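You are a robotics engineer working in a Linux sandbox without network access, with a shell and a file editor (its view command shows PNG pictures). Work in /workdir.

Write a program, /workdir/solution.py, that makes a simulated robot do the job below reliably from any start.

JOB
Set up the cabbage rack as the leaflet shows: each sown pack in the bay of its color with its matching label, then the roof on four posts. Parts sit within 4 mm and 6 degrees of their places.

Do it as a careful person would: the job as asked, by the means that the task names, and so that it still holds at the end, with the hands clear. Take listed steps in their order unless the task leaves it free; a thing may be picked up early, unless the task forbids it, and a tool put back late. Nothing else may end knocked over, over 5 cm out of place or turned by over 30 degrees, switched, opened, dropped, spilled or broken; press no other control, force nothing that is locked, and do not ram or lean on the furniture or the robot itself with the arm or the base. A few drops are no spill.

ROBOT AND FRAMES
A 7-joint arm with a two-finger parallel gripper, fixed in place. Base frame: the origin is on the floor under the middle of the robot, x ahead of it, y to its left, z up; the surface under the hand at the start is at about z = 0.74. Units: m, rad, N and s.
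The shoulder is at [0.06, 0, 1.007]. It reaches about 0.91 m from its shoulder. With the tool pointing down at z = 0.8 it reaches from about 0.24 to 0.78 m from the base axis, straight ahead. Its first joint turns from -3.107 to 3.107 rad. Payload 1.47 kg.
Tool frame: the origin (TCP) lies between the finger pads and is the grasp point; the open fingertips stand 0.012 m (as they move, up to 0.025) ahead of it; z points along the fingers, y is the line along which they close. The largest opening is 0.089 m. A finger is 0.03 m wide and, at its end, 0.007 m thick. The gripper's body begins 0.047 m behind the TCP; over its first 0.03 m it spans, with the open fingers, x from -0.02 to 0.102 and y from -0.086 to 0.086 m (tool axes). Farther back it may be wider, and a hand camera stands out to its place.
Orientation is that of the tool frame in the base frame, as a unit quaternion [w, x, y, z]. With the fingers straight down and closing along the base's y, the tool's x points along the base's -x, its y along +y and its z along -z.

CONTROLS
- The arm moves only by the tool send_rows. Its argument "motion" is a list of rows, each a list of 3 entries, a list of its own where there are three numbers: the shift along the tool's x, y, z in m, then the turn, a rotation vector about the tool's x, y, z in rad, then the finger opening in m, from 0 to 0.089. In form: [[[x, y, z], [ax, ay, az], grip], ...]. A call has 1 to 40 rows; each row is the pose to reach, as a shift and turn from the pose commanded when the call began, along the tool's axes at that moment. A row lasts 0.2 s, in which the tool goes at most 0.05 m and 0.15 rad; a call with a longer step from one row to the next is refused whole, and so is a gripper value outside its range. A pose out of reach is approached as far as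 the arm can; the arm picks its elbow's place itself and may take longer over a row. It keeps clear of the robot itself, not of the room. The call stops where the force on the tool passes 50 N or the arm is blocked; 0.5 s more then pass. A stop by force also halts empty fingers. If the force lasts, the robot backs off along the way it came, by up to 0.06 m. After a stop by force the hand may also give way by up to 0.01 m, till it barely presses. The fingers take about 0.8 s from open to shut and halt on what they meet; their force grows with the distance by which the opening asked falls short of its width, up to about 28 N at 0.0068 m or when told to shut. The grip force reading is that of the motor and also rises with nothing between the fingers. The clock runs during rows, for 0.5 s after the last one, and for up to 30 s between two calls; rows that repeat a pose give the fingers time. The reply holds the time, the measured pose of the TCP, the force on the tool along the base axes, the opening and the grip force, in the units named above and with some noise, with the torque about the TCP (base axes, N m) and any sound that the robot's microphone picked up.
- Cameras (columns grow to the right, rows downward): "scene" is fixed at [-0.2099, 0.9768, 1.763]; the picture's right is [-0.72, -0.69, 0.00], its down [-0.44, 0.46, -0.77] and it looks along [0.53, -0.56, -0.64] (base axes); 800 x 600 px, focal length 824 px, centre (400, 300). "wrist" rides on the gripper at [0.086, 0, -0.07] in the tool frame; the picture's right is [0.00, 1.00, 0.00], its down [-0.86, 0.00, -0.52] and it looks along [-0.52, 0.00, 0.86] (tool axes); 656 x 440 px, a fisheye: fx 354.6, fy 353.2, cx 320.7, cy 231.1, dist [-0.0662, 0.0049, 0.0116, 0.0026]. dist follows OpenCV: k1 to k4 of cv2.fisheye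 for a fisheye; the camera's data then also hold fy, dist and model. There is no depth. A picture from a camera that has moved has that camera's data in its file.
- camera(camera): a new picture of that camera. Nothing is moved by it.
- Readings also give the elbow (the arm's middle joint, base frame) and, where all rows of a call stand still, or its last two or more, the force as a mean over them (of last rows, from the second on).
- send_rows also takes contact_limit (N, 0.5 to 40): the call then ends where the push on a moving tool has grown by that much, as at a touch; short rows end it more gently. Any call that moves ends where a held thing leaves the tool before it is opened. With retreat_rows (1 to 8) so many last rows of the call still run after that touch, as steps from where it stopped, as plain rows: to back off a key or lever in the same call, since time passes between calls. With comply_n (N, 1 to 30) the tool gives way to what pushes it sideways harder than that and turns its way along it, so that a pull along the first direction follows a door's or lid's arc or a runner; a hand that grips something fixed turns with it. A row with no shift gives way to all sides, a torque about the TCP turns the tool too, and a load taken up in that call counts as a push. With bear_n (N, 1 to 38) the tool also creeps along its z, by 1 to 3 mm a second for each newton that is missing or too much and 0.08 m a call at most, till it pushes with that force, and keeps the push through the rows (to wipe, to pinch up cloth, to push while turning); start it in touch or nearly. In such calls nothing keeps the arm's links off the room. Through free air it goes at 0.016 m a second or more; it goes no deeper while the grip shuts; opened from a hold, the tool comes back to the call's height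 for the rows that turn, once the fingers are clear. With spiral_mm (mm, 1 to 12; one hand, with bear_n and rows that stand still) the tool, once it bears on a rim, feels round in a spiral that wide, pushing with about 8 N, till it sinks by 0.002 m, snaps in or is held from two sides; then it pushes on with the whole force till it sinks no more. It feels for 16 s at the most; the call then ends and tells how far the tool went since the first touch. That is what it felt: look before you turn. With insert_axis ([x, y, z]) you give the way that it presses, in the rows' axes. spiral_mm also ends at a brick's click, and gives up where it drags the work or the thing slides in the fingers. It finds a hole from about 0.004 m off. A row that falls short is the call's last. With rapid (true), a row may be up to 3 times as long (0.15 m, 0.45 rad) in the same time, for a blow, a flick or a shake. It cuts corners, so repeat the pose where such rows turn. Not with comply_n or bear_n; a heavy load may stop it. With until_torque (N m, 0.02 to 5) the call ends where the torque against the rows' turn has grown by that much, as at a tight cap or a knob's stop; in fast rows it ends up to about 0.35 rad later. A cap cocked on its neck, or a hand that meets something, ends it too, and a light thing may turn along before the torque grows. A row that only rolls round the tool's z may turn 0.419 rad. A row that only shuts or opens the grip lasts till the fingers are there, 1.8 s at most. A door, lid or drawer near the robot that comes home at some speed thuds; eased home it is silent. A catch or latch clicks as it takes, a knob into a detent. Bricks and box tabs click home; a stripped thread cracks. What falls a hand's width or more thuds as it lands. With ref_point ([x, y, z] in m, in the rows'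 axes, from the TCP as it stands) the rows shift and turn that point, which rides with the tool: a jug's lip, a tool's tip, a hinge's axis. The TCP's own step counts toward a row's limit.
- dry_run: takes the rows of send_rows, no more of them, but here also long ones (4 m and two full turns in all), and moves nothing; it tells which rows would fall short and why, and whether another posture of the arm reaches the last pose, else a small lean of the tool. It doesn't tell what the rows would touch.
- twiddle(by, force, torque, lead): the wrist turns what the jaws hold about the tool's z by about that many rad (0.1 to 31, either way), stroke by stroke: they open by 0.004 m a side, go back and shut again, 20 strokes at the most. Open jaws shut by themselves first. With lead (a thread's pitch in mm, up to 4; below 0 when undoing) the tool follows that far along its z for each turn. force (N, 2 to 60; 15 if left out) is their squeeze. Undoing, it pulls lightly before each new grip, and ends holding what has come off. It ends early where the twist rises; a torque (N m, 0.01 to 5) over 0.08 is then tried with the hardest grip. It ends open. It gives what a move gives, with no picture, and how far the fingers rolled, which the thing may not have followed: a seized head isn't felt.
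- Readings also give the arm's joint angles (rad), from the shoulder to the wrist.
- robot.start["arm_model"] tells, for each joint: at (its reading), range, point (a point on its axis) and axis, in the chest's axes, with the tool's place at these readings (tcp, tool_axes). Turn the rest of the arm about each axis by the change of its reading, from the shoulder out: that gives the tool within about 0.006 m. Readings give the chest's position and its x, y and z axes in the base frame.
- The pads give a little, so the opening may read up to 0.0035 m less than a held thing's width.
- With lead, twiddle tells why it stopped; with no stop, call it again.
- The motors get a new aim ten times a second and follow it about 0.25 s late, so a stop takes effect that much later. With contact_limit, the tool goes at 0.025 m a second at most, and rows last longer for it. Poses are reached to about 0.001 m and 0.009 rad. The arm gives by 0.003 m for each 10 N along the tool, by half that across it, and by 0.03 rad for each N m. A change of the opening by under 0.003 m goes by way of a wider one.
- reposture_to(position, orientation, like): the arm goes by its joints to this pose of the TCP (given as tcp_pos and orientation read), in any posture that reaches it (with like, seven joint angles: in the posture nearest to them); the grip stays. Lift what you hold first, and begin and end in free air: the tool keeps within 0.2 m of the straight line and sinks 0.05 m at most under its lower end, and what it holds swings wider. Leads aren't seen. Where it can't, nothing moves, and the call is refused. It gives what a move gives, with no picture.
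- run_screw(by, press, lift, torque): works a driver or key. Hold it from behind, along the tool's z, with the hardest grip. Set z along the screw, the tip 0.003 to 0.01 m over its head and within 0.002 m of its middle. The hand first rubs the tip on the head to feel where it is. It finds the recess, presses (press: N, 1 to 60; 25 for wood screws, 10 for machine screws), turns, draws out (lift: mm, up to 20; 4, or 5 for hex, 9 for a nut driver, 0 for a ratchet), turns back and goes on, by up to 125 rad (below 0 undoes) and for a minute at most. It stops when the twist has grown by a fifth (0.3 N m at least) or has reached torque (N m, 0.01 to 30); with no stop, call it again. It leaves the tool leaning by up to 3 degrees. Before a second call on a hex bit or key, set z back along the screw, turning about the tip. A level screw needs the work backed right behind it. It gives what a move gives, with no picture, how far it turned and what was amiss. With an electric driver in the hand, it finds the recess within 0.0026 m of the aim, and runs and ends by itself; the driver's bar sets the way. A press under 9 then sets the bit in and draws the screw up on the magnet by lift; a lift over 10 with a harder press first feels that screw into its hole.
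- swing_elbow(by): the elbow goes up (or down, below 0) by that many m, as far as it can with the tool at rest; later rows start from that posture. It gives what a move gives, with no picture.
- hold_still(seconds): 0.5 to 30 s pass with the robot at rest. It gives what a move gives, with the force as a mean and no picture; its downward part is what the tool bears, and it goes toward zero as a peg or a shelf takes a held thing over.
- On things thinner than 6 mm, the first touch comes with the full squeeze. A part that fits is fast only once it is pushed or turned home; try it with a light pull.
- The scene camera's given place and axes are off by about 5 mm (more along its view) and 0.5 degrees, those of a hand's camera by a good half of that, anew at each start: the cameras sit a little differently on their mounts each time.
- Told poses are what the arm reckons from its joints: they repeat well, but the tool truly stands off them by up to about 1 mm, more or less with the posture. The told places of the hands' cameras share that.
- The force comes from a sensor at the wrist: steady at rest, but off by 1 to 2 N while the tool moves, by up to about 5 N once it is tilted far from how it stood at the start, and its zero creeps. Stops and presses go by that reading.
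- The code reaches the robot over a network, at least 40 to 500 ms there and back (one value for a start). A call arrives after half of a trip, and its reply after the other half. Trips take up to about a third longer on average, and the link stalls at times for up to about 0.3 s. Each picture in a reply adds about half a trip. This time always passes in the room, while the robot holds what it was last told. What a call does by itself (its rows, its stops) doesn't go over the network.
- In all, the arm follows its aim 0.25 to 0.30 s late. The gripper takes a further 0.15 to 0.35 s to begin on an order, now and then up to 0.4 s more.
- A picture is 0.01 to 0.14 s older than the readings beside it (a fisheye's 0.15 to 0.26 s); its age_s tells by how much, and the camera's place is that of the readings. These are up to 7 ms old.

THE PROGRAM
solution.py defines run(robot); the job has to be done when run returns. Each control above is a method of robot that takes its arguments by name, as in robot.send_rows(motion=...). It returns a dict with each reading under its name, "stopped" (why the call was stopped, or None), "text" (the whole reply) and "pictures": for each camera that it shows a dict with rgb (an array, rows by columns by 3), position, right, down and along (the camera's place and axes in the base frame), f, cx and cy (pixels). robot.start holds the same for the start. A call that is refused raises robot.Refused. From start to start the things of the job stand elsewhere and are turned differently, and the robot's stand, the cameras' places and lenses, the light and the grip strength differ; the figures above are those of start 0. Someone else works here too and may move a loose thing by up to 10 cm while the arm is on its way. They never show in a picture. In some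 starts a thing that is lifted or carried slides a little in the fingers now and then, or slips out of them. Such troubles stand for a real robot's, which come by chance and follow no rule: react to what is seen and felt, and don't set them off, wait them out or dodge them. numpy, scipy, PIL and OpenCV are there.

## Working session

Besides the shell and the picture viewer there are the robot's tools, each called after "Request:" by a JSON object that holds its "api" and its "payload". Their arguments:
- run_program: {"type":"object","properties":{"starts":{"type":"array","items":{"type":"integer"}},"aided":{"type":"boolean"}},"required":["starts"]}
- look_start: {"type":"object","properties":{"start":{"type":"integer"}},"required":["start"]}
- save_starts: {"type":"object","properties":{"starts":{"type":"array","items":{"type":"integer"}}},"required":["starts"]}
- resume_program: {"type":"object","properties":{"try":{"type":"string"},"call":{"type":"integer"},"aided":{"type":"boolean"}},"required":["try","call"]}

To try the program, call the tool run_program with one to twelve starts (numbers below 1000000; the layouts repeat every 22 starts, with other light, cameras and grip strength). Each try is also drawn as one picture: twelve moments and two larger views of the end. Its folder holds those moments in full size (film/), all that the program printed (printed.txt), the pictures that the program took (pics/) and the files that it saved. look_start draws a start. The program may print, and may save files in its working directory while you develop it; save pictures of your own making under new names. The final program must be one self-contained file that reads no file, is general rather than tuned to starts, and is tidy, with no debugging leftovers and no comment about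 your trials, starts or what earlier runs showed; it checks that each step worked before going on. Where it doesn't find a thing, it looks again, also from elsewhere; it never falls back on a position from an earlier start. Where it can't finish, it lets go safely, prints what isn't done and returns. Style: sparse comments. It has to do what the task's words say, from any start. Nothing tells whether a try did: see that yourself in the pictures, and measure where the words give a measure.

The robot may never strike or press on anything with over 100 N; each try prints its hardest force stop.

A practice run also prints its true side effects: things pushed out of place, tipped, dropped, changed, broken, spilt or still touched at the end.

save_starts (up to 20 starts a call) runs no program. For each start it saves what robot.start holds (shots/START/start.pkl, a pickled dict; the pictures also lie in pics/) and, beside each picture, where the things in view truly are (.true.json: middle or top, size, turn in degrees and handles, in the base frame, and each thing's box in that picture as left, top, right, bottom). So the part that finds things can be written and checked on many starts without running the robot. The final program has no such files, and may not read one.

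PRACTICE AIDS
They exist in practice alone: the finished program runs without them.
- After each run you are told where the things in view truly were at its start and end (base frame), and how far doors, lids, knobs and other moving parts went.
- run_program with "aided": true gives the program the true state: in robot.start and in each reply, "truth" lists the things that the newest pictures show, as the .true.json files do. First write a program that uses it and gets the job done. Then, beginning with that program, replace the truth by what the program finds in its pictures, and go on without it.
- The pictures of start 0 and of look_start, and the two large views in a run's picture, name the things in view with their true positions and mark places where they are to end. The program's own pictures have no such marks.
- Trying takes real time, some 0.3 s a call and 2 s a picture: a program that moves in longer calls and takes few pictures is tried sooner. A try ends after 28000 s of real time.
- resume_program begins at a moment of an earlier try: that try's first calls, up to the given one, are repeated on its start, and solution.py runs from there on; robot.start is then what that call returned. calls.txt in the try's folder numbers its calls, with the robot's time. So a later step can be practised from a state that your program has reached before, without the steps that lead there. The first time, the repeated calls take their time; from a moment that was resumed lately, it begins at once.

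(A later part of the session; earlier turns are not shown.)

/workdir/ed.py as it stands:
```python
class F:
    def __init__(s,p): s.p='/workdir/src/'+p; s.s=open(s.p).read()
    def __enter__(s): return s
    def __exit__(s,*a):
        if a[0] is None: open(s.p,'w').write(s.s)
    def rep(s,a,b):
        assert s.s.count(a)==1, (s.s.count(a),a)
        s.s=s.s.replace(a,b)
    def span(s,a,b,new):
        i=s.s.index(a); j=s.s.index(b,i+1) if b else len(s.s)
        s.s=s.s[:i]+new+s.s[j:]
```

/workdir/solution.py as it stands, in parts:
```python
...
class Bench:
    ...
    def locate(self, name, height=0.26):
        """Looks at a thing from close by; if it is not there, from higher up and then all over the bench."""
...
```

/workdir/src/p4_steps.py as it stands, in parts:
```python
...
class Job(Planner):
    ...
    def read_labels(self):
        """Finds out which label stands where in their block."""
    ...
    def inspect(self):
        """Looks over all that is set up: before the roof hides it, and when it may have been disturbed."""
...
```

View /workdir/tmp/a.png

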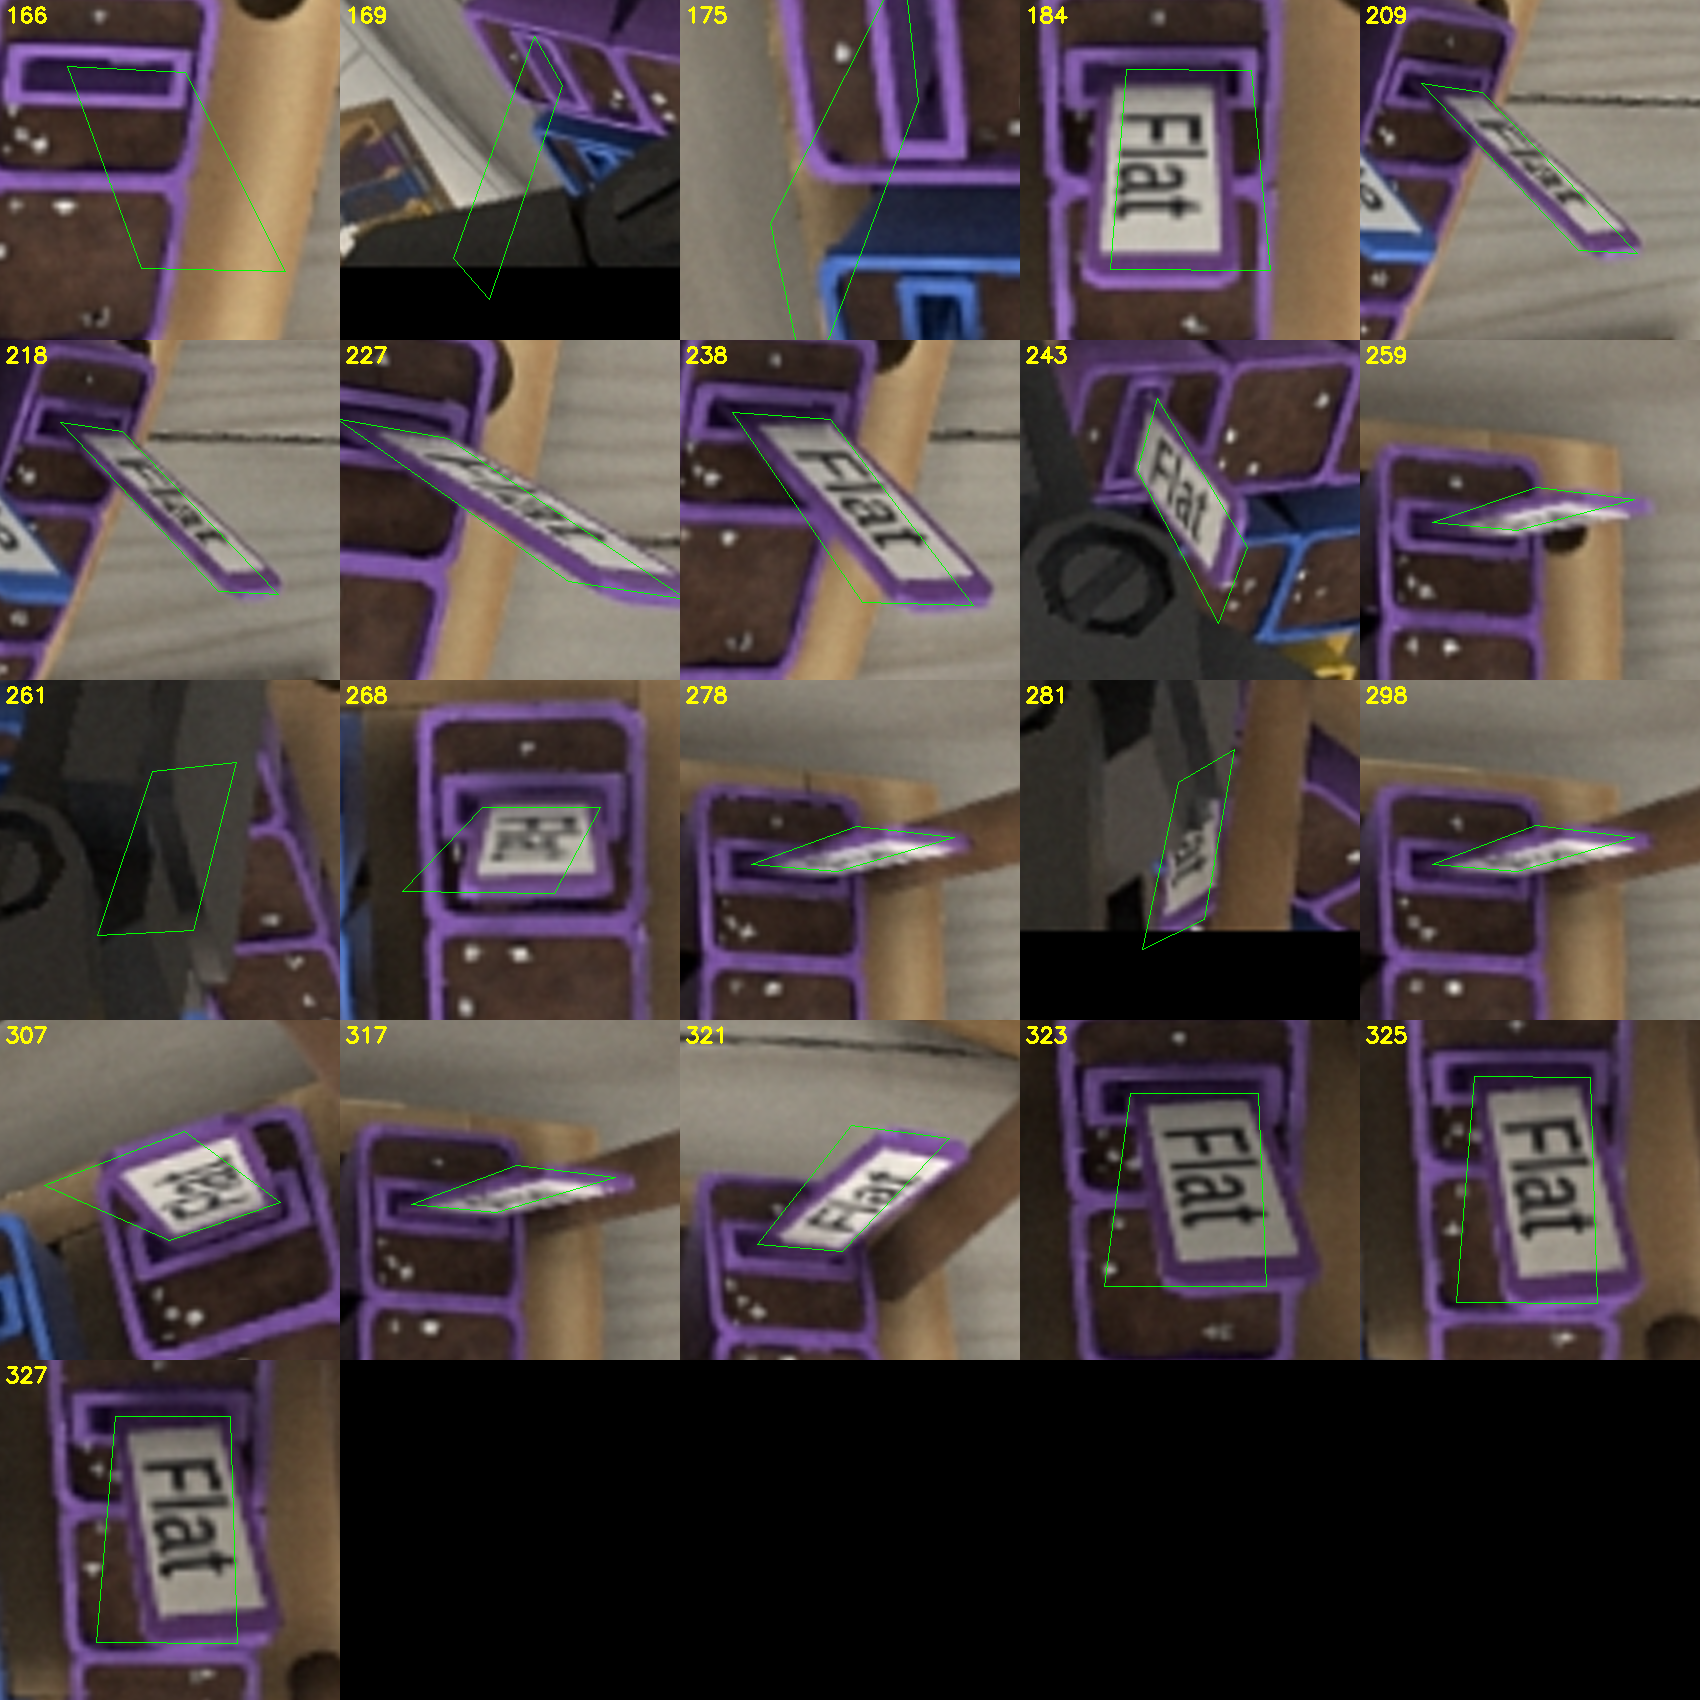

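```bash
cd /workdir && cat src/p4_steps.py 2>/dev/null || cat p4_steps.py
```

```text
# ---------------------------------------------------------------- the job

# How far a part may have slid in the fingers, along and about the tool's axes.
SLIDE = np.array([0.008, 0.0004, 0.012, 0.01, 0.25, 0.01])
PECKS = [(0, 0), (1, 0), (-1, 0), (0, 1), (0, -1), (2, 0), (-2, 0)]
# A label either stands on its blunt tip or has tipped against one end of its slot.
LEANS = [Pose(0.025 * UP, turn(angle * DEG * Y)) @ Pose(-0.025 * UP) for angle in (-7.5, 7.5)]
PATIENCE, MOST_STEPS, MOST_THINKING = 48, 160, 1500


def sits_in(name, pose, seat, play=0.0):
    centre = centre_of(name)
    turned = min(pose.angle(Pose(seat.p, seat.R @ turn(angle * DEG * UP))) for angle in SOCKETS[kind(name)].turns)
    off, tilt = {'label': (0.007, 14 * DEG), 'post': (0.005, 9 * DEG)}.get(kind(name), (0.005, 5 * DEG))
    return np.linalg.norm(pose(centre) - seat(centre)) < off + play and turned < tilt


def leans(label):
    return abs(label.R[2, 0]) > 4 * DEG


class Job(Planner):
    def __init__(self, robot):
        super().__init__(robot)
        self.done, self.prepared, self.roof_moves, self.shaken = set(), set(), 0, False
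        self.doubts, self.shown, self.last_shown, self.upset, self.aside = 0, False, None, False, False
        self.origin, self.straightened = (None, None), collections.Counter()

    # ---- taking

    def confirm(self, name, view):
        """Updates the pose of a part that is about to be taken; tells whether it was seen."""
        if name in self.fallen:
            pose, likeness = find_near(name, [self.for_finding(name, view)], self.at[name], 0.002 * LEVEL_WAY)
            note('   confirm', name, likeness, (pose.p - self.at[name].p) * 1000, off_truth(name, pose))  # DEV
            if likeness > 0.3:
                self.at[name] = pose
            return likeness > 0.3
        return self.measure(self.on[name][0] if name in self.on else name, view)

    def lose(self, name):
        for part in [name] + self.riders(name):
            self.done.discard(part)
            self.lost[part] = self.forget(part)

    def pick(self, names):
        arm, fallen = self.arm, [name for name in names if name in self.fallen]
        # Taking other packs first makes room for a fallen one, unless that is in their way.
        urgent = any(name not in PACKS or (abs(self.at['rack'].local(self.at[name].p)[:2]) < (0.25, 0.14)).all() for name in fallen)
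        grasp = self.choose(fallen) or self.choose([name for name in names if name not in fallen and not urgent])
        name = (fallen or names)[0]
        if grasp is None and name != 'roof' and self.apart(name, 'roof') < 0.02 and self.roof_moves < 3:
            grasp = self.plan('roof', self.at['roof'], 1, 0.002)
        if grasp is None and self.at[name].p[2] > TABLE + 0.15:
            self.lose(name)
            raise Setback('the %s cannot be got at' % name)
        if grasp is None:
            return self.nudge(name)
        name, before = grasp.name, self.at[grasp.name]
        back = standoff(grasp.hand, before(SHAPES[kind(name)]))
        arm.set_grip(self.can_take(grasp, before, self.obstacles(name), 0.001))
        self.failed.append(grasp.hand)
        self.travel(backed(grasp.hand, back))
        self.failed.pop()
        view = self.look()
        if not self.confirm(name, view):
            return self.locate(self.on[name][0], 0.36) if name in self.on else self.lose(name)
        self.glance(view, self.on[name][0] if name in self.on else name)
        pose = self.at[name]
        grasp = grasp._replace(hand=pose @ before.inverse() @ grasp.hand)
        opening = self.can_take(grasp, pose, self.obstacles(name), 0.001)
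        if opening and pose.distance(before) < 0.01 and pose.angle(before) < 8 * DEG:
            arm.set_grip(opening)
            arm.move(backed(grasp.hand, back - 0.012))
            self.take(grasp)

    def take(self, grasp):
        arm, name, pose, opening = self.arm, grasp.name, self.at[grasp.name], self.arm.grip
        away = arm.aim
        if arm.feel(grasp.hand.p - arm.aim.p, 5) and not (grasp.touch and arm.pose.distance(grasp.hand) < 0.005):
            trouble = 'the fingers met something on the way to the ' + name
        elif name in STANDING and name not in self.fallen and not (
                self.measure(name, self.look()) and self.at[name].distance(pose) < 0.005 and self.at[name].angle(pose) < 5 * DEG):
            trouble = 'the %s is not where it was' % name
        else:
            if grasp.touch:
                arm.set_grip(min(opening, grasp.width + 0.012))
                arm.feel(-(OVER_FLOOR + 0.004) * UP, 3, 0.0015)
            arm.set_grip(grasp.grip.squeeze)
            note('   gripped', name, arm.gap, arm.force, (arm.pose.p - grasp.hand.p) * 1000)  # DEV
            trouble = None if self.holds(grasp.grip) and arm.gap < 1.5 * grasp.width + 0.002 else 'the fingers missed the ' + name
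        if trouble:
            self.failed.append(grasp.hand)
            arm.set_grip(opening)
            arm.move(away, step=0.012)
            if name in self.fallen:
                self.lose(name)
            raise Setback(trouble)
        rise = LIFT if name in self.on or name in self.fallen else 0.03
        self.origin = self.on.get(name, (None,))[0], pose
        self.shaken |= bool(self.riders(name))
        self.held = Hold(name, self.between_pads(arm.pose.inverse() @ self.forget(name), grasp.grip), grasp.grip)
        self.misses, self.doubts, self.shown, self.upset = 0, 0, False, False
        self.aside = grasp.askew or (name == 'roof' and len(self.done) < len(PARTS) - 1)
        sabotage(self)  # DEV
        arm.shift(rise * UP, 0.009)

    @staticmethod
    def between_pads(pose, grip):
        """A part's pose in the hand once the pads have squared it and brought it to their middle."""
        axis = max((pose.R @ axis for axis in grip.axes), key=lambda axis: axis @ Y)
        pad = (fingertip(grip.width) - PAD) * UP
        pose = Pose(pad, turn_between(axis, Y)) @ pose.shifted(-pad)
        return pose.shifted(-pose(grip.points[0])[1] * Y)

    def holds(self, grip):
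        return self.arm.gap > max(0.4 * grip.width, grip.squeeze + 0.0012)

    def check_hold(self):
        name, inhand, grip = self.held
        if not self.holds(grip):
            raise Setback('the %s has left the fingers' % name)
        slid = POST_SHAFT - inhand.local([0, 0, fingertip(0)])[2]
        if name in POSTS and self.arm.gap < 0.8 * grip.width and slid > 0.012:
            self.held = Hold(name, inhand @ Pose(-(slid + 0.004) * UP), grip)
            raise Setback('the %s has slid down to its tenon' % name)

    def nudge(self, name):
        """Pushes or draws a part that the fingers cannot get round into the open."""
        arm, before = self.arm, self.at[name]
        hand, on_top, by = self.plan_nudge(name)
        note('   nudge', name, hand.p, tool_angles(hand.R) / DEG, on_top, by)  # DEV
        self.failed.append(hand)
        arm.set_grip(0.0)
        self.travel(hand.shifted(0.04 * UP))
        if self.confirm(name, self.look()) and self.at[name].distance(before) < 0.01:
            touched = arm.feel(-(0.04 + 0.01 * on_top) * UP, 3, 0.003)
            if touched == on_top and arm.pose.p[2] < hand.p[2] + 0.01:
                self.shaken |= name != 'roof' and self.apart(name, 'rack') < 0.02
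                self.at[name] = self.at[name].shifted(by)
                if on_top:
                    arm.follow(4 * [arm.aim] + arm.route([arm.aim.shifted(by)], 0.006), bear_n=12, insert_axis=(-UP @ arm.aim.R).tolist())
                else:
                    arm.feel(by + 0.006 * unit(by), 7, 0.004)
                arm.follow(arm.route([arm.aim.shifted(0.025 * UP - 0.008 * unit(by))], 0.008))
                arm.settle()
            arm.shift(0.03 * UP)
        self.lose(name)

    # ---- the part in the hand

    def hand_for(self, pose):
        return pose @ self.held.pose.inverse()

    def note_load(self, pose):
        self.held = self.held._replace(pose=self.arm.pose.inverse() @ pose)

    def slid(self, views, spread=SLIDE):
        hand = self.arm.pose
        return find_near(self.held.name, views, self.load, spread, hand.R, self.load.local(hand([0, 0, PAD])))[0]

    def see_load(self):
        """Measures how the load sits in the fingers; gives the picture with it blanked out, or None if that took a trip."""
        self.check_hold()
        name, view, load = self.held.name, self.look(), self.load
        if held_blind(name, self.held.pose):
            pose, sure = load, True
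        elif name in STANDING:
            pose, sure = self.fit_load(view)
        elif name in POSTS:
            pose, quality = fit([view], post_model(), load, np.array([0.001, 0.001, 0.001, 0.05, 0.05, 1e-5]), 0.008, load.local(self.arm.pose.p))
            sure = quality > 0.3 and pose.distance(load) < (0.008 if self.shown else 0.004)
            note('   held post', quality, (pose.p - load.p) * 1000, off_truth(name, pose))  # DEV
        elif abs(self.held.pose.R[1, 1]) > 0.5:
            # A label that is held by its faces shows only its edge: a small offset is taken as sideways, a large one is a slide.
            beyond = label_end(view, name, load, self.arm.pose.p)
            pose, sure = load @ Pose(np.clip(1.3 * beyond @ load.R[:, 0], -0.004, 0.004) * X), np.linalg.norm(beyond) < 0.0054
            note('   held label', np.linalg.norm(beyond) * 1000, (pose.p - load.p) * 1000, off_truth(name, pose))  # DEV
        else:
            pose, sure = self.fit_label(view)
        if sure:
            self.note_load(pose)
        elif self.doubts < 3:
            return self.show_load()
        return self.without_load(view)

    def fit_load(self, view):
        """The pose of a held pack or roof by its edges, and whether that is sure."""
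        name, load = self.held.name, self.load
        model, pivot = self.model(name), load.local(self.arm.pose.p)
        starts = [load]
        for _ in range(2):
            fits = [fit([view], model, start, LOOSE, pivot=pivot) for start in starts]
            quality, score, pose = max(((q, agreement(view, model, pose), pose) for pose, q in fits), key=lambda f: f[0] + f[1])
            note('   held', name, quality, score, load.local(pose.p) * 1000, turn_vector(load.R.T @ pose.R) / DEG, off_truth(name, pose))  # DEV
            if quality > 0.65 and score > 0.8 and len(starts) == 1:
                break
            found = self.slid([view], SLIDE + (0, 0.003, 0, 0.12, 0, 0.12))
            starts = [pose, found] + ([found @ Pose(np.zeros(3), turn(np.pi * UP))] if name in PACKS else [])
        return pose, quality > 0.5 and score > 0.6

    def fit_label(self, view):
        """The same for a label that is held by its edges."""
        load = self.load
        model, pivot = self.model(self.held.name), load.local(self.arm.pose([0, 0, 0.025]))
        fits = [fit([view], model, start, np.array([0.001, 0.001, 0.003, 0.1, 0.02, 0.03]), 0.004, pivot) for start in (load, self.slid([view]))]
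        pose, quality = max(fits, key=lambda f: f[1])
        note('   held label by edges', [f[1] for f in fits], (pose.p - load.p) * 1000, pose.tilt / DEG, off_truth(self.held.name, load), off_truth(self.held.name, pose))  # DEV
        return pose, quality > 0.45

    def scene_view(self, grey=None, fix=np.zeros(6)):
        picture = self.robot.camera(camera='scene')['pictures']['scene']
        grey = bench_grey(picture['rgb']) if grey is None else grey
        return View(picture, grey, fix, self.arm.pose, self.arm.gap), grey

    def show_load(self):
        """Holds the load side on to the scene camera, which sees what the hand's camera cannot tell."""
        name, rack, model = self.held.name, self.at['rack'], self.model('rack')
        self.doubts += 1
        before, grey = self.scene_view()
        side, obstacles, options = heading_of(before.camera.p - rack.p), self.obstacles(), []
        lean = lean_of(turn_between(self.load.R[:, 2], UP) @ self.arm.pose.R)
        skin = Skin(name, 900, np.zeros(3))
        material = skin.patches[0][0]
        for x, y, z, sign in itertools.product(span(-0.3, 0.3, 0.1), (-0.25, -0.18, -0.1), (0.1, 0.17), (-1, 1)):
            hand = Pose(rack([x, y, z]), tool(side + sign * np.pi / 2, np.clip(lean, -0.5, 0.5)))
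            hand = hand.shifted(-hand.R @ self.held.pose.p)
            load = hand @ self.held.pose
            behind = before.share(material, load(3 * SHAPES[kind(name)] - 2 * centre_of(name)))
            if comfortable(hand, 2.6) and self.room(hand, obstacles) > 0.025 and not np.isnan(behind):
                hidden = max(hidden_by_arm(hand, load.p, before.camera.p), -0.03)
                tried = self.doubts > 1 and hand.distance(self.last_shown) < 0.15
                risk = tried + 1.5 * (not self.on_ground([load.p]))
                options.append((10 * hidden + 2 * behind + risk + hand.distance(self.arm.pose), len(options), hand))
        if not options:
            raise Setback('no place to show the ' + name)
        self.last_shown = min(options)[-1]
        self.travel(self.last_shown)
        self.check_hold()
        scene, _ = self.scene_view(grey)
        scene.expected[..., 1] = 1 - cv2.dilate(before.material(material), np.ones((3, 3)))
        seen, _ = search(before, model, rack.p, 0.04, rack.yaw + np.arange(-2, 3) * DEG)
        fix = np.r_[0, 0, 0, turn_vector(turn_between(unit(before.told.local(seen.p)), unit(before.told.local(rack.p))))]
        quality = fit([before, scene], model, rack, np.full(6, 1e-4), 0.008, fix=fix)[1]
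        pose = self.slid([scene] if name in POSTS else [self.look(), scene], 1.3 * SLIDE)
        likeness = skin.likeness([scene], pose)
        note('   shown', quality, fix * 1000, likeness, self.load.local(pose.p) * 1000, turn_vector(self.arm.pose.R.T @ pose.R @ self.load.R.T @ self.arm.pose.R) / DEG, off_truth(name, self.load), off_truth(name, pose))  # DEV
        if quality > 0.3 and likeness > 0.3:
            self.note_load(pose)
            self.shown = True

    # ---- placing

    def bring(self, pose):
        """Carries the load to a pose; it comes from above, as it may have slid on the way."""
        hand = self.hand_for(pose)
        self.travel(within_reach(hand.shifted((SAG[kind(self.held.name)] - SAG['pack']) * UP), min(0.004, spare_reach(hand))))
        self.check_hold()
        if self.arm.aim.distance(hand) > 0.005:
            self.arm.move(hand)

    def carry(self):
        self.check_hold()
        name, inhand, _ = self.held
        if self.upset:
            self.upset = False
            return self.see_load() if name in STANDING else self.show_load()
        seat = self.misses < 3 and not self.aside and self.way_in(name, inhand, self.arm.gap, self.obstacles(), self.arm.aim)
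        self.put_in(name, seat) if seat else self.put_down(name)

    def lower(self, to, stages):
        """Lowers the load through (height over `to`, force, step) till it touches; gives that height, or None."""
        for height, limit, step in stages:
            if self.arm.feel((to.p[2] + height - self.load.p[2]) * UP, limit, step):
                self.check_hold()
                note('   lowered', (self.load.p - to.p) * 1000, self.arm.force, self.arm.gap)  # DEV
                return self.load.p[2] - to.p[2]
        note('   no touch')  # DEV

    def release(self, pose):
        arm, name = self.arm, self.held.name
        opening = access(arm.pose.shifted(0.003 * UP), arm.gap, self.obstacles())
        arm.set_grip(opening[1] if opening[0] > 0 else arm.gap + 0.0055)
        self.held = None
        self.at[name] = pose
        with contextlib.suppress(Setback):
            arm.move(backed(arm.aim, standoff(arm.pose, pose(SHAPES[kind(name)]))), step=0.012)

    def put_down(self, name):
        if name in PACKS and self.see_load() is None:
            return
        place = self.free_place()
        self.bring(place.shifted(HOVER * UP))
        view = self.see_load() if name in STANDING else self.without_load(self.look())
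        if view is None or self.load.angle(place) > 5 * DEG:
            return
        self.glance(view)
        if box_distance(place, corners_of(SIZES[kind(name)])[None], self.obstacles()) < 0.006:
            return
        self.arm.move(self.hand_for(place.shifted(0.02 * UP)))
        self.lower(place, ((0.006, 3, 0.005), (-0.025, 3, 0.0012)))
        self.release(place)
        if name not in STANDING or place.tilt > DEG:
            self.fallen.add(name)
        if not self.confirm(name, self.look()):
            self.lose(name)
        if name == 'roof':
            self.roof_moves += 1
            self.prepared.discard(name)
            for other in self.fallen - {name}:
                self.lose(other)

    def put_in(self, name, seat):
        arm, socket = self.arm, SOCKETS[kind(name)]
        carrier, before = self.seat(name)
        self.bring(seat.shifted((socket.depth + HOVER) * UP - socket.before * before.R[:, 1]))
        expected, view = self.load, self.see_load()
        if view is None:
            return
        if not self.measure('rack', view) and (name, 'rack') not in self.prepared:
            self.prepared.add((name, 'rack'))
            return self.relocate_rack()
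        if name in LABELS:
            # A label draws its light pack along, so it is aimed partway to where the two belong.
            pack = self.check_seated(carrier, view) or self.at[carrier]
            astray = pack(SLOT_FLOOR) - self.seat(carrier)[1](SLOT_FLOOR)
            self.place(carrier, pack.shifted(-np.clip(astray / 2, -0.001, 0.001) * (1, 1, 0)))
        seat = self.seat(name)[1] @ before.inverse() @ seat
        if seat.distance(before) > 0.01 or self.load.distance(expected) > 0.01 or self.load.angle(seat) > 6 * DEG:
            return
        arm.move(self.hand_for(seat.shifted((socket.depth + HOVER - 0.008) * UP)))
        stages = ((socket.depth + 0.005, 4, 0.005), (socket.depth - 0.009, socket.rim, 0.0015), (0.006, socket.touch, 0.005), (-0.012, socket.touch, 0.0012))
        ahead = heading_vector(tool_angles(arm.aim.R)[0])
        for along, across in np.roll(PECKS, -self.misses * (name == 'roof'), axis=0):
            by = (seat.p - self.load.p) * (1, 1, 0) + 0.0022 * (along * ahead + across * np.cross(UP, ahead))
            if np.linalg.norm(by) > 0.0005:
                arm.shift(by)
            height = self.lower(seat, stages)
            if height is not None and height < socket.home:
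                lean_it(self, name)  # DEV
                self.release(seat)
                self.mount(name, carrier, seat)
                return self.verify(name, [self.look()] if name in STANDING else [])
            if height is None or abs(height - socket.depth) > 0.005 or (name in LABELS and not self.shown):
                break
            arm.shift((socket.depth + 0.005 - height) * UP)
        self.misses += 1
        arm.shift((seat.p[2] + socket.depth + HOVER - self.load.p[2]).clip(0.015) * UP, 0.008)
        if name != 'roof':
            self.prepared.discard((name, 'rack'))
            self.relocate_rack() if name in PACKS or self.misses > 1 else self.show_load()

    def relocate_rack(self):
        """Looks for the rack again; the roof has to be set aside for that, as it fills the picture."""
        if self.held.name == 'roof':
            self.aside = True
        else:
            self.locate('rack', 0.42)

    # ---- checking

    def mount(self, name, carrier, pose):
        self.on[name] = carrier, self.at[carrier].inverse() @ pose
        self.place(name, pose)
        self.fallen.discard(name)
        if carrier == self.seat(name)[0]:
            self.done.add(name)

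    def check_seated(self, name, view):
        """The pose of a part if a picture shows it in its seat, or in its block."""
        seat = self.seat(name)[1] if name in self.done else self.at[name]
        if name in POSTS:
            pose, quality = find_near(name, [self.for_finding(name, view)], self.at[name], np.array([0.0015] * 3 + [0.03] * 3))
        else:
            starts = [self.at[name]] + [self.at[name] @ lean for lean in LEANS if name in LABELS]
            fits = [fit([view], self.model(name), start, LOOSE / 3, 0.005, (1 + (name in STANDING)) * centre_of(name)) for start in starts]
            pose, quality = max(fits, key=lambda found: found[1])
        note('   seated', name, quality, seat.local(pose(centre_of(name)) - centre_of(name)) * 1000, pose.tilt / DEG, sits_in(name, pose, seat), off_truth(name, pose))  # DEV
        return pose if quality > (0.3 if name in POSTS else 0.5) and sits_in(name, pose, seat, 0.005 * (name not in self.done)) else None

    def facing_side(self, name):
        pose = self.at[name]
        return min(pose.yaw + np.pi / 2, pose.yaw - np.pi / 2, key=lambda heading: abs(wrap(heading - azimuth(pose.p))))

    def verify(self, name, views):
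        """Makes sure that a part is where it is thought to sit, by the given pictures or by new ones from two sides."""
        base = 'rack' if name in self.done else self.on[name][0]
        point, height, backs = self.at[name](1.4 * centre_of(name)), 0.19, (-0.11, 0.11)
        if name not in PACKS + LABELS:
            point, height, backs = self.at[base].p + 0.1 * UP, 0.28, (0.0, 0.14)
        closer = (self.look_at(point, height, back, self.facing_side(base)) for back in backs)
        pose = next(filter(None, (self.check_seated(name, view) for view in itertools.chain(views, closer))), None)
        if pose is None:
            self.lose(name)
        elif name in LABELS and name in self.done:
            carrier, seat = self.seat(name)
            self.mount(name, carrier, pose if leans(pose) else seat)

    def leaning(self):
        return [name for name in LABELS if name in self.done and leans(self.at[name])]

    def straighten(self, name):
        """Stands a label that leans in its slot upright, by closing the fingers lightly on its edges."""
        arm, obstacles, seat = self.arm, self.obstacles(name), self.seat(name)[1]
        self.straightened[name] += 1
        overhang = seat.local(self.at[name](0.085 * UP))[0] * seat.R[:, 0]
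        hands = (grasp.hand for grasp in grasps(name, seat, UP, True) if grasp.width == LABEL_SIZE[0])
        for hand in timely(hands, 5):
            astride = hand.shifted(overhang)
            room, opening = access(astride, LABEL_SIZE[0] + 0.005, obstacles)
            if room > 0.002 and comfortable(hand, bend=WELL_BENT) and comfortable(backed(astride, 0.06)):
                note('   straighten', name, room, opening, seat.local(astride.p) * 1000, tool_angles(hand.R) / DEG)  # DEV
                arm.set_grip(opening)
                self.travel(backed(astride, 0.06))
                if not arm.feel(astride.p - arm.aim.p, 3) and not arm.feel(-overhang, 3, 0.003):
                    arm.set_grip(LABEL_SIZE[0] - 0.001)
                    note('   squeezed', arm.gap, arm.force)  # DEV
                    arm.set_grip(LABEL_SIZE[0] + 0.011)
                arm.move(backed(arm.aim, 0.06), step=0.012)
                break
        self.verify(name, [])

    def find_again(self, name):
        """A part that was lost over its seat or on its way from its block may have dropped in; else it is hunted for."""
        last, (carrier, seat), (block, taken_at) = self.lost[name], self.seat(name), self.origin
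        sockets = [(carrier, seat)] * bool(last.distance(seat) > 0.001 and np.hypot(*(last.p - seat.p)[:2]) < 0.025)
        sockets += [self.origin] * (block == kind(name) + ' block')
        self.origin = None, taken_at
        for socket in sockets:
            del self.lost[name]
            self.mount(name, *socket)
            self.verify(name, [])
            if name in self.on:
                return
            self.lost[name] = last
        self.at[name], fallen = self.hunt(name, [seat, taken_at or last])
        del self.lost[name]
        if sits_in(name, self.at[name], seat):
            self.mount(name, carrier, seat)
        elif fallen:
            self.fallen.add(name)

    def read_labels(self):
        """Finds out which label stands where in their block."""
        for _ in range(3):
            block = self.at['label block']
            view = self.look_at(block.p + 0.06 * UP, 0.2, -0.09, self.facing_side('label block'))
            if not self.measure('label block', view):
                self.locate('label block')
            elif self.at['label block'].distance(block) < 0.02:
                break
        block = self.at['label block']
        faces = [block(lattice(x + span(-0.012, 0.012, 0.001), 0, span(0.04, 0.108, 0.002))) for x in LABEL_SEATS]
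        for name, k in match_colours([view], faces, LABELS).items():
            self.place(name, block @ Pose([LABEL_SEATS[k], 0, BLOCK_FLOOR]))

    def inspect(self):
        """Looks over all that is set up: before the roof hides it, and when it may have been disturbed."""
        self.shaken = False
        views = [self.locate('rack', 0.4)]
        views.append(self.look_at(self.at['rack'].p + 0.06 * UP, 0.3, 0.16, self.at['rack'].yaw + np.pi / 2))
        for name in PARTS[:-1]:
            if name in self.done:
                self.verify(name, views[::1 if name in PACKS else -1])

    def prepare(self, what):
        {'label': self.read_labels, 'post': lambda: self.locate('post block', 0.36), 'roof': self.inspect}[what]()
        self.prepared.add(what)

    def next_step(self):
        if self.ground is None:
            return self.get_to_know,
        if self.held:
            return self.carry,
        if self.lost:
            return self.find_again, next(iter(self.lost))
        left = [name for name in PARTS if name not in self.done]
        for name in self.leaning():
            if left and self.straightened[name] < 3:
                return self.straighten, name
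        if left and self.shaken and not self.fallen:
            return self.inspect,
        if left and left[0] not in PACKS and kind(left[0]) not in self.prepared:
            return self.prepare, kind(left[0])
        if left:
            alike = [name for name in left if kind(name) == kind(left[0])]
            return self.pick, sorted(alike, key=lambda name: radius(self.at[name].p))

    def recover(self):
        """After a setback: notes what has left the fingers, and gets clear of whatever the hand touches."""
        arm = self.arm
        arm.settle()
        if self.held and not self.holds(self.held.grip):
            note('LOST', self.held.name, self.load.p)  # DEV
            self.lost[self.held.name], self.held = self.load, None
        elif self.held:
            self.misses, self.upset = self.misses + 1, True
        clear = within_reach(arm.pose.shifted(0.04 * UP))
        for _ in range(2):
            if arm.pose.p[2] < min(1.05, clear.p[2] - 0.01):
                arm.follow(arm.route([clear], 0.012))
        if self.ground is not None:
            self.glance(self.without_load(self.look()))

    def complete(self):
        """Works till all is done or nothing helps any more; gives the last trouble."""
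        most, strain, trouble = 0, 0, None
        for _ in timely(range(MOST_STEPS), MOST_THINKING):
            if not self.next_step() or strain >= PATIENCE:
                break
            step, *what = self.next_step()
            checkpoint(self, step.__name__, *what)  # DEV
            try:
                self.limber_up()
                step(*what)
            except Exception as caught:
                note('SETBACK', caught) if isinstance(caught, (Setback, self.robot.Refused)) else note('CRASH', repr(caught), [(f.name, f.lineno) for f in traceback.extract_tb(caught.__traceback__)])  # DEV
                strain, trouble = strain + (12 if step == self.find_again else 3), caught
                with contextlib.suppress(Setback, self.robot.Refused):
                    self.recover()
            most, strain = max(most, len(self.done)), 0 if len(self.done) > most else strain + 1
        return trouble

    def withdraw(self):
        """Sets down what is still held and takes the hand away."""
        arm = self.arm
        for attempt in range(6):
            try:
                if not self.held:
                    return self.go_up()
                if attempt < 3:
                    self.put_down(self.held.name)
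                elif arm.feel((TABLE - arm.pose.p[2]) * UP, 4) and self.load(SHAPES[kind(self.held.name)])[:, 2].min() < TABLE + 0.08:
                    self.release(self.load)
            except (Setback, self.robot.Refused):
                self.recover()


def run(robot):
    job = Job(robot)
    restore(job)  # DEV
    trouble = job.complete()
    job.withdraw()
    left = [name for name in PARTS if name not in job.done] + ['the %s leans' % name for name in job.leaning()]
    print('Not done: %s. Last trouble: %s.' % (', '.join(left), trouble) if left else 'The cabbage rack is set up.')
```

```bash
cd /workdir && cat build.sh && ls && cmp solution.py old/solution_051.py && echo same
```

```text
#!/bin/bash
# ./build.sh | ./build.sh final | ./build.sh RUN_FOLDER CALL (state for resume_program)
cd /workdir
python3 - "$1" <<'P'
import glob,sys
files=sorted(glob.glob('src/p[0-9]*.py'))+([] if sys.argv[1]=='final' else ['src/dev.py'])
s='\n\n\n'.join(open(f).read().strip('\n') for f in files)+'\n'
if sys.argv[1]=='final': s=''.join(l for l in s.splitlines(True) if not l.rstrip().endswith('# DEV'))
open('solution.py','w').write(s)
P
if [ -n "$2" ]; then echo >> solution.py; echo "_N0[0] = $2" >> solution.py; echo "_RESUME = $(grep "^$2 " runs/$1/states.txt | tail -1 | cut -d' ' -f2-)" >> solution.py; fi
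python3 -m py_compile solution.py && wc -l solution.py
# SAB="{'post':(4,2)},seed,(lo,hi)" ./build.sh ... : deliberate drops (dev only)
if [ -n "$SAB" ]; then echo >> solution.py; echo "_SABOTAGE, _SEED, _ROWS = $SAB" >> solution.py; fi
if [ -n "$ONLY" ]; then echo >> solution.py; echo "PARTS[$ONLY:] = []; _LIMIT[0] = ${LIMIT:-1100}" >> solution.py; fi
__pycache__
base.py
build.sh
cal.py
e.py
e1.py
ed.py
exp1.py
exp2.py
exp3.py
exp4.py
fo.py
fp.py
lg.py
meas.py
meas2.py
meas3.py
meas49.py
mkhunts.py
mont.py
off.py
old
par0.npy
pics
runs
sheet.py
shots
solution.py
src
start0
stats.py
summ.sh
tc.py
tend.py
terr.py
test_unwind.py
tf.py
tf1.py
tf2.py
tg.py
tg2.py
th1.py
th2.py
th3.py
th4.py
th5.py
th6.py
thr.py
tj.py
tj2.py
tl1.py
tl2.py
tl3.py
tl4.py
tm.py
tmove.py
tmp
tp.py
tp1.py
tp2.py
tp3.py
tr.py
tr1.py
ts.py
ts1.py
ts2.py
tsc.py
tser.py
tsh.py
tt.py
tv1.py
vis0.py
same
```

```bash
cd /workdir && python - <<'P'
from ed import F
with F('p4_steps.py') as f:
    f.rep('''        """Looks over all that is set up: before the roof hides it, and when it may have been disturbed."""''',
          '''        """Looks over all that is set up: before posts and roof are in the way, and when it may have been disturbed."""''')
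    f.rep('''        {'label': self.read_labels, 'post': lambda: self.locate('post block', 0.36), 'roof': self.inspect}[what]()
''', '''        self.read_labels() if what == 'label' else self.inspect()
        if what == 'post':
            self.locate('post block', 0.36)
''')
P
./build.sh final && grep -cE 'note\(|DEV|truth|sabotage|lean_it|checkpoint|open\(|traceback' solution.py; diff solution.py old/solution_051.py; cp solution.py old/solution_052.py; cp -r src old/src_052; cat meas49.py
```

```text
2179 solution.py
0
2094c2094
<         """Looks over all that is set up: before posts and roof are in the way, and when it may have been disturbed."""
---
>         """Looks over all that is set up: before the roof hides it, and when it may have been disturbed."""
2103,2105c2103
<         self.read_labels() if what == 'label' else self.inspect()
<         if what == 'post':
<             self.locate('post block', 0.36)
---
>         {'label': self.read_labels, 'post': lambda: self.locate('post block', 0.36), 'roof': self.inspect}[what]()
import numpy as np
D={196:("574 -3 -90","575 114 -89;574 54 -90;573 -2 -89;574 -59 -90;575 -117 -90","625 153;625 -159;521 153;521 -159","575 -2 -90","619 -117"),
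197:("546 75 -86","539 192 -85;544 132 -85;548 76 -86;553 15 -86;556 -40 -85","586 234;610 -77;482 226;506 -85","547 74 -86","583 197;587 136;591 81"),
198:("547 89 -95","559 204 -95;554 147 -95;547 89 -96;542 30 -96;536 -25 -95","613 239;584 -71;510 249;480 -61","548 90 -95","603 199"),
199:("615 179 -85","604 294 -85;610 236 -85;617 179 -84;621 120 -85;628 63 -85","653 339;681 28;549 330;577 19","616 179 -85","671 66"),
200:("638 131 -94","647 247 -95;642 187 -95;640 132 -95;634 73 -94;628 16 -94","702 282;677 -29;598 291;574 -20","639 132 -94","689 243;685 183"),
201:("615 122 -88","612 238 -87;614 180 -88;617 123 -87;617 63 -88;620 4 -88","661 280;673 -32;557 276;570 -37","617 123 -88","659 64;661 5"),
202:("598 78 -98","616 195 -98;605 137 -99;600 79 -99;590 20 -98;581 -37 -99","672 225;627 -84;569 241;524 -69","599 78 -98","659 190;647 130;643 72;632 15;623 -43"),
203:("559 45 -94","568 161 -94;563 102 -94;559 45 -94;553 -14 -95;549 -71 -94","622 196;598 -115;518 204;495 -107","560 46 -94","594 -19;592 -75"),
204:("605 59 -93","611 174 -93;610 116 -94;606 59 -93;602 0 -94;597 -56 -94","666 212;648 -100;562 218;544 -94","606 59 -93","653 171"),
205:("564 216 -87","557 333 -86;562 275 -87;565 216 -87;566 159 -86;570 99 -87","607 375;624 63;503 369;520 57","565 216 -87","600 337;605 278;606 220;608 163;613 100"),
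206:("566 21 -92","570 137 -91;570 78 -92;568 20 -92;565 -35 -92;564 -94 -91","623 175;613 -137;519 178;509 -134","567 21 -92","614 137;614 76;612 19;609 -37;606 -94"),
207:("545 163 -93","553 279 -93;549 220 -94;547 162 -93;543 105 -94;539 48 -93","484 10;502 321;587 4;606 315","546 164 -93","586 102;582 46")}
P=lambda s:np.array([r.split() for r in s.split(';')],float)
for k,(r,p,q,f,l) in D.items():
    r=P(r)[0]; a=np.radians(r[2]); R=np.array([[np.cos(a),-np.sin(a)],[np.sin(a),np.cos(a)]])
    p,q,f,l=P(p),P(q),P(f),P(l); lp=(p[:,:2]-r[:2])@R; lq=(q-r[:2])@R; ll=(l-r[:2])@R
    print(k,'pack %.1f mm %d deg'%(np.hypot(lp[:,0]-58*np.round(lp[:,0]/58),lp[:,1]).max(),abs(p[:,2]-r[2]).max()),'label %.1f'%np.hypot(ll[:,0]-58*np.round(ll[:,0]/58),ll[:,1]-43.2).max(),'post %.1f'%np.hypot(*(abs(lq)-(156,52)).T).max(),'roof %.1f mm %d deg'%(np.hypot(*(f[0,:2]-r[:2])),abs(f[0,2]-r[2])))
```

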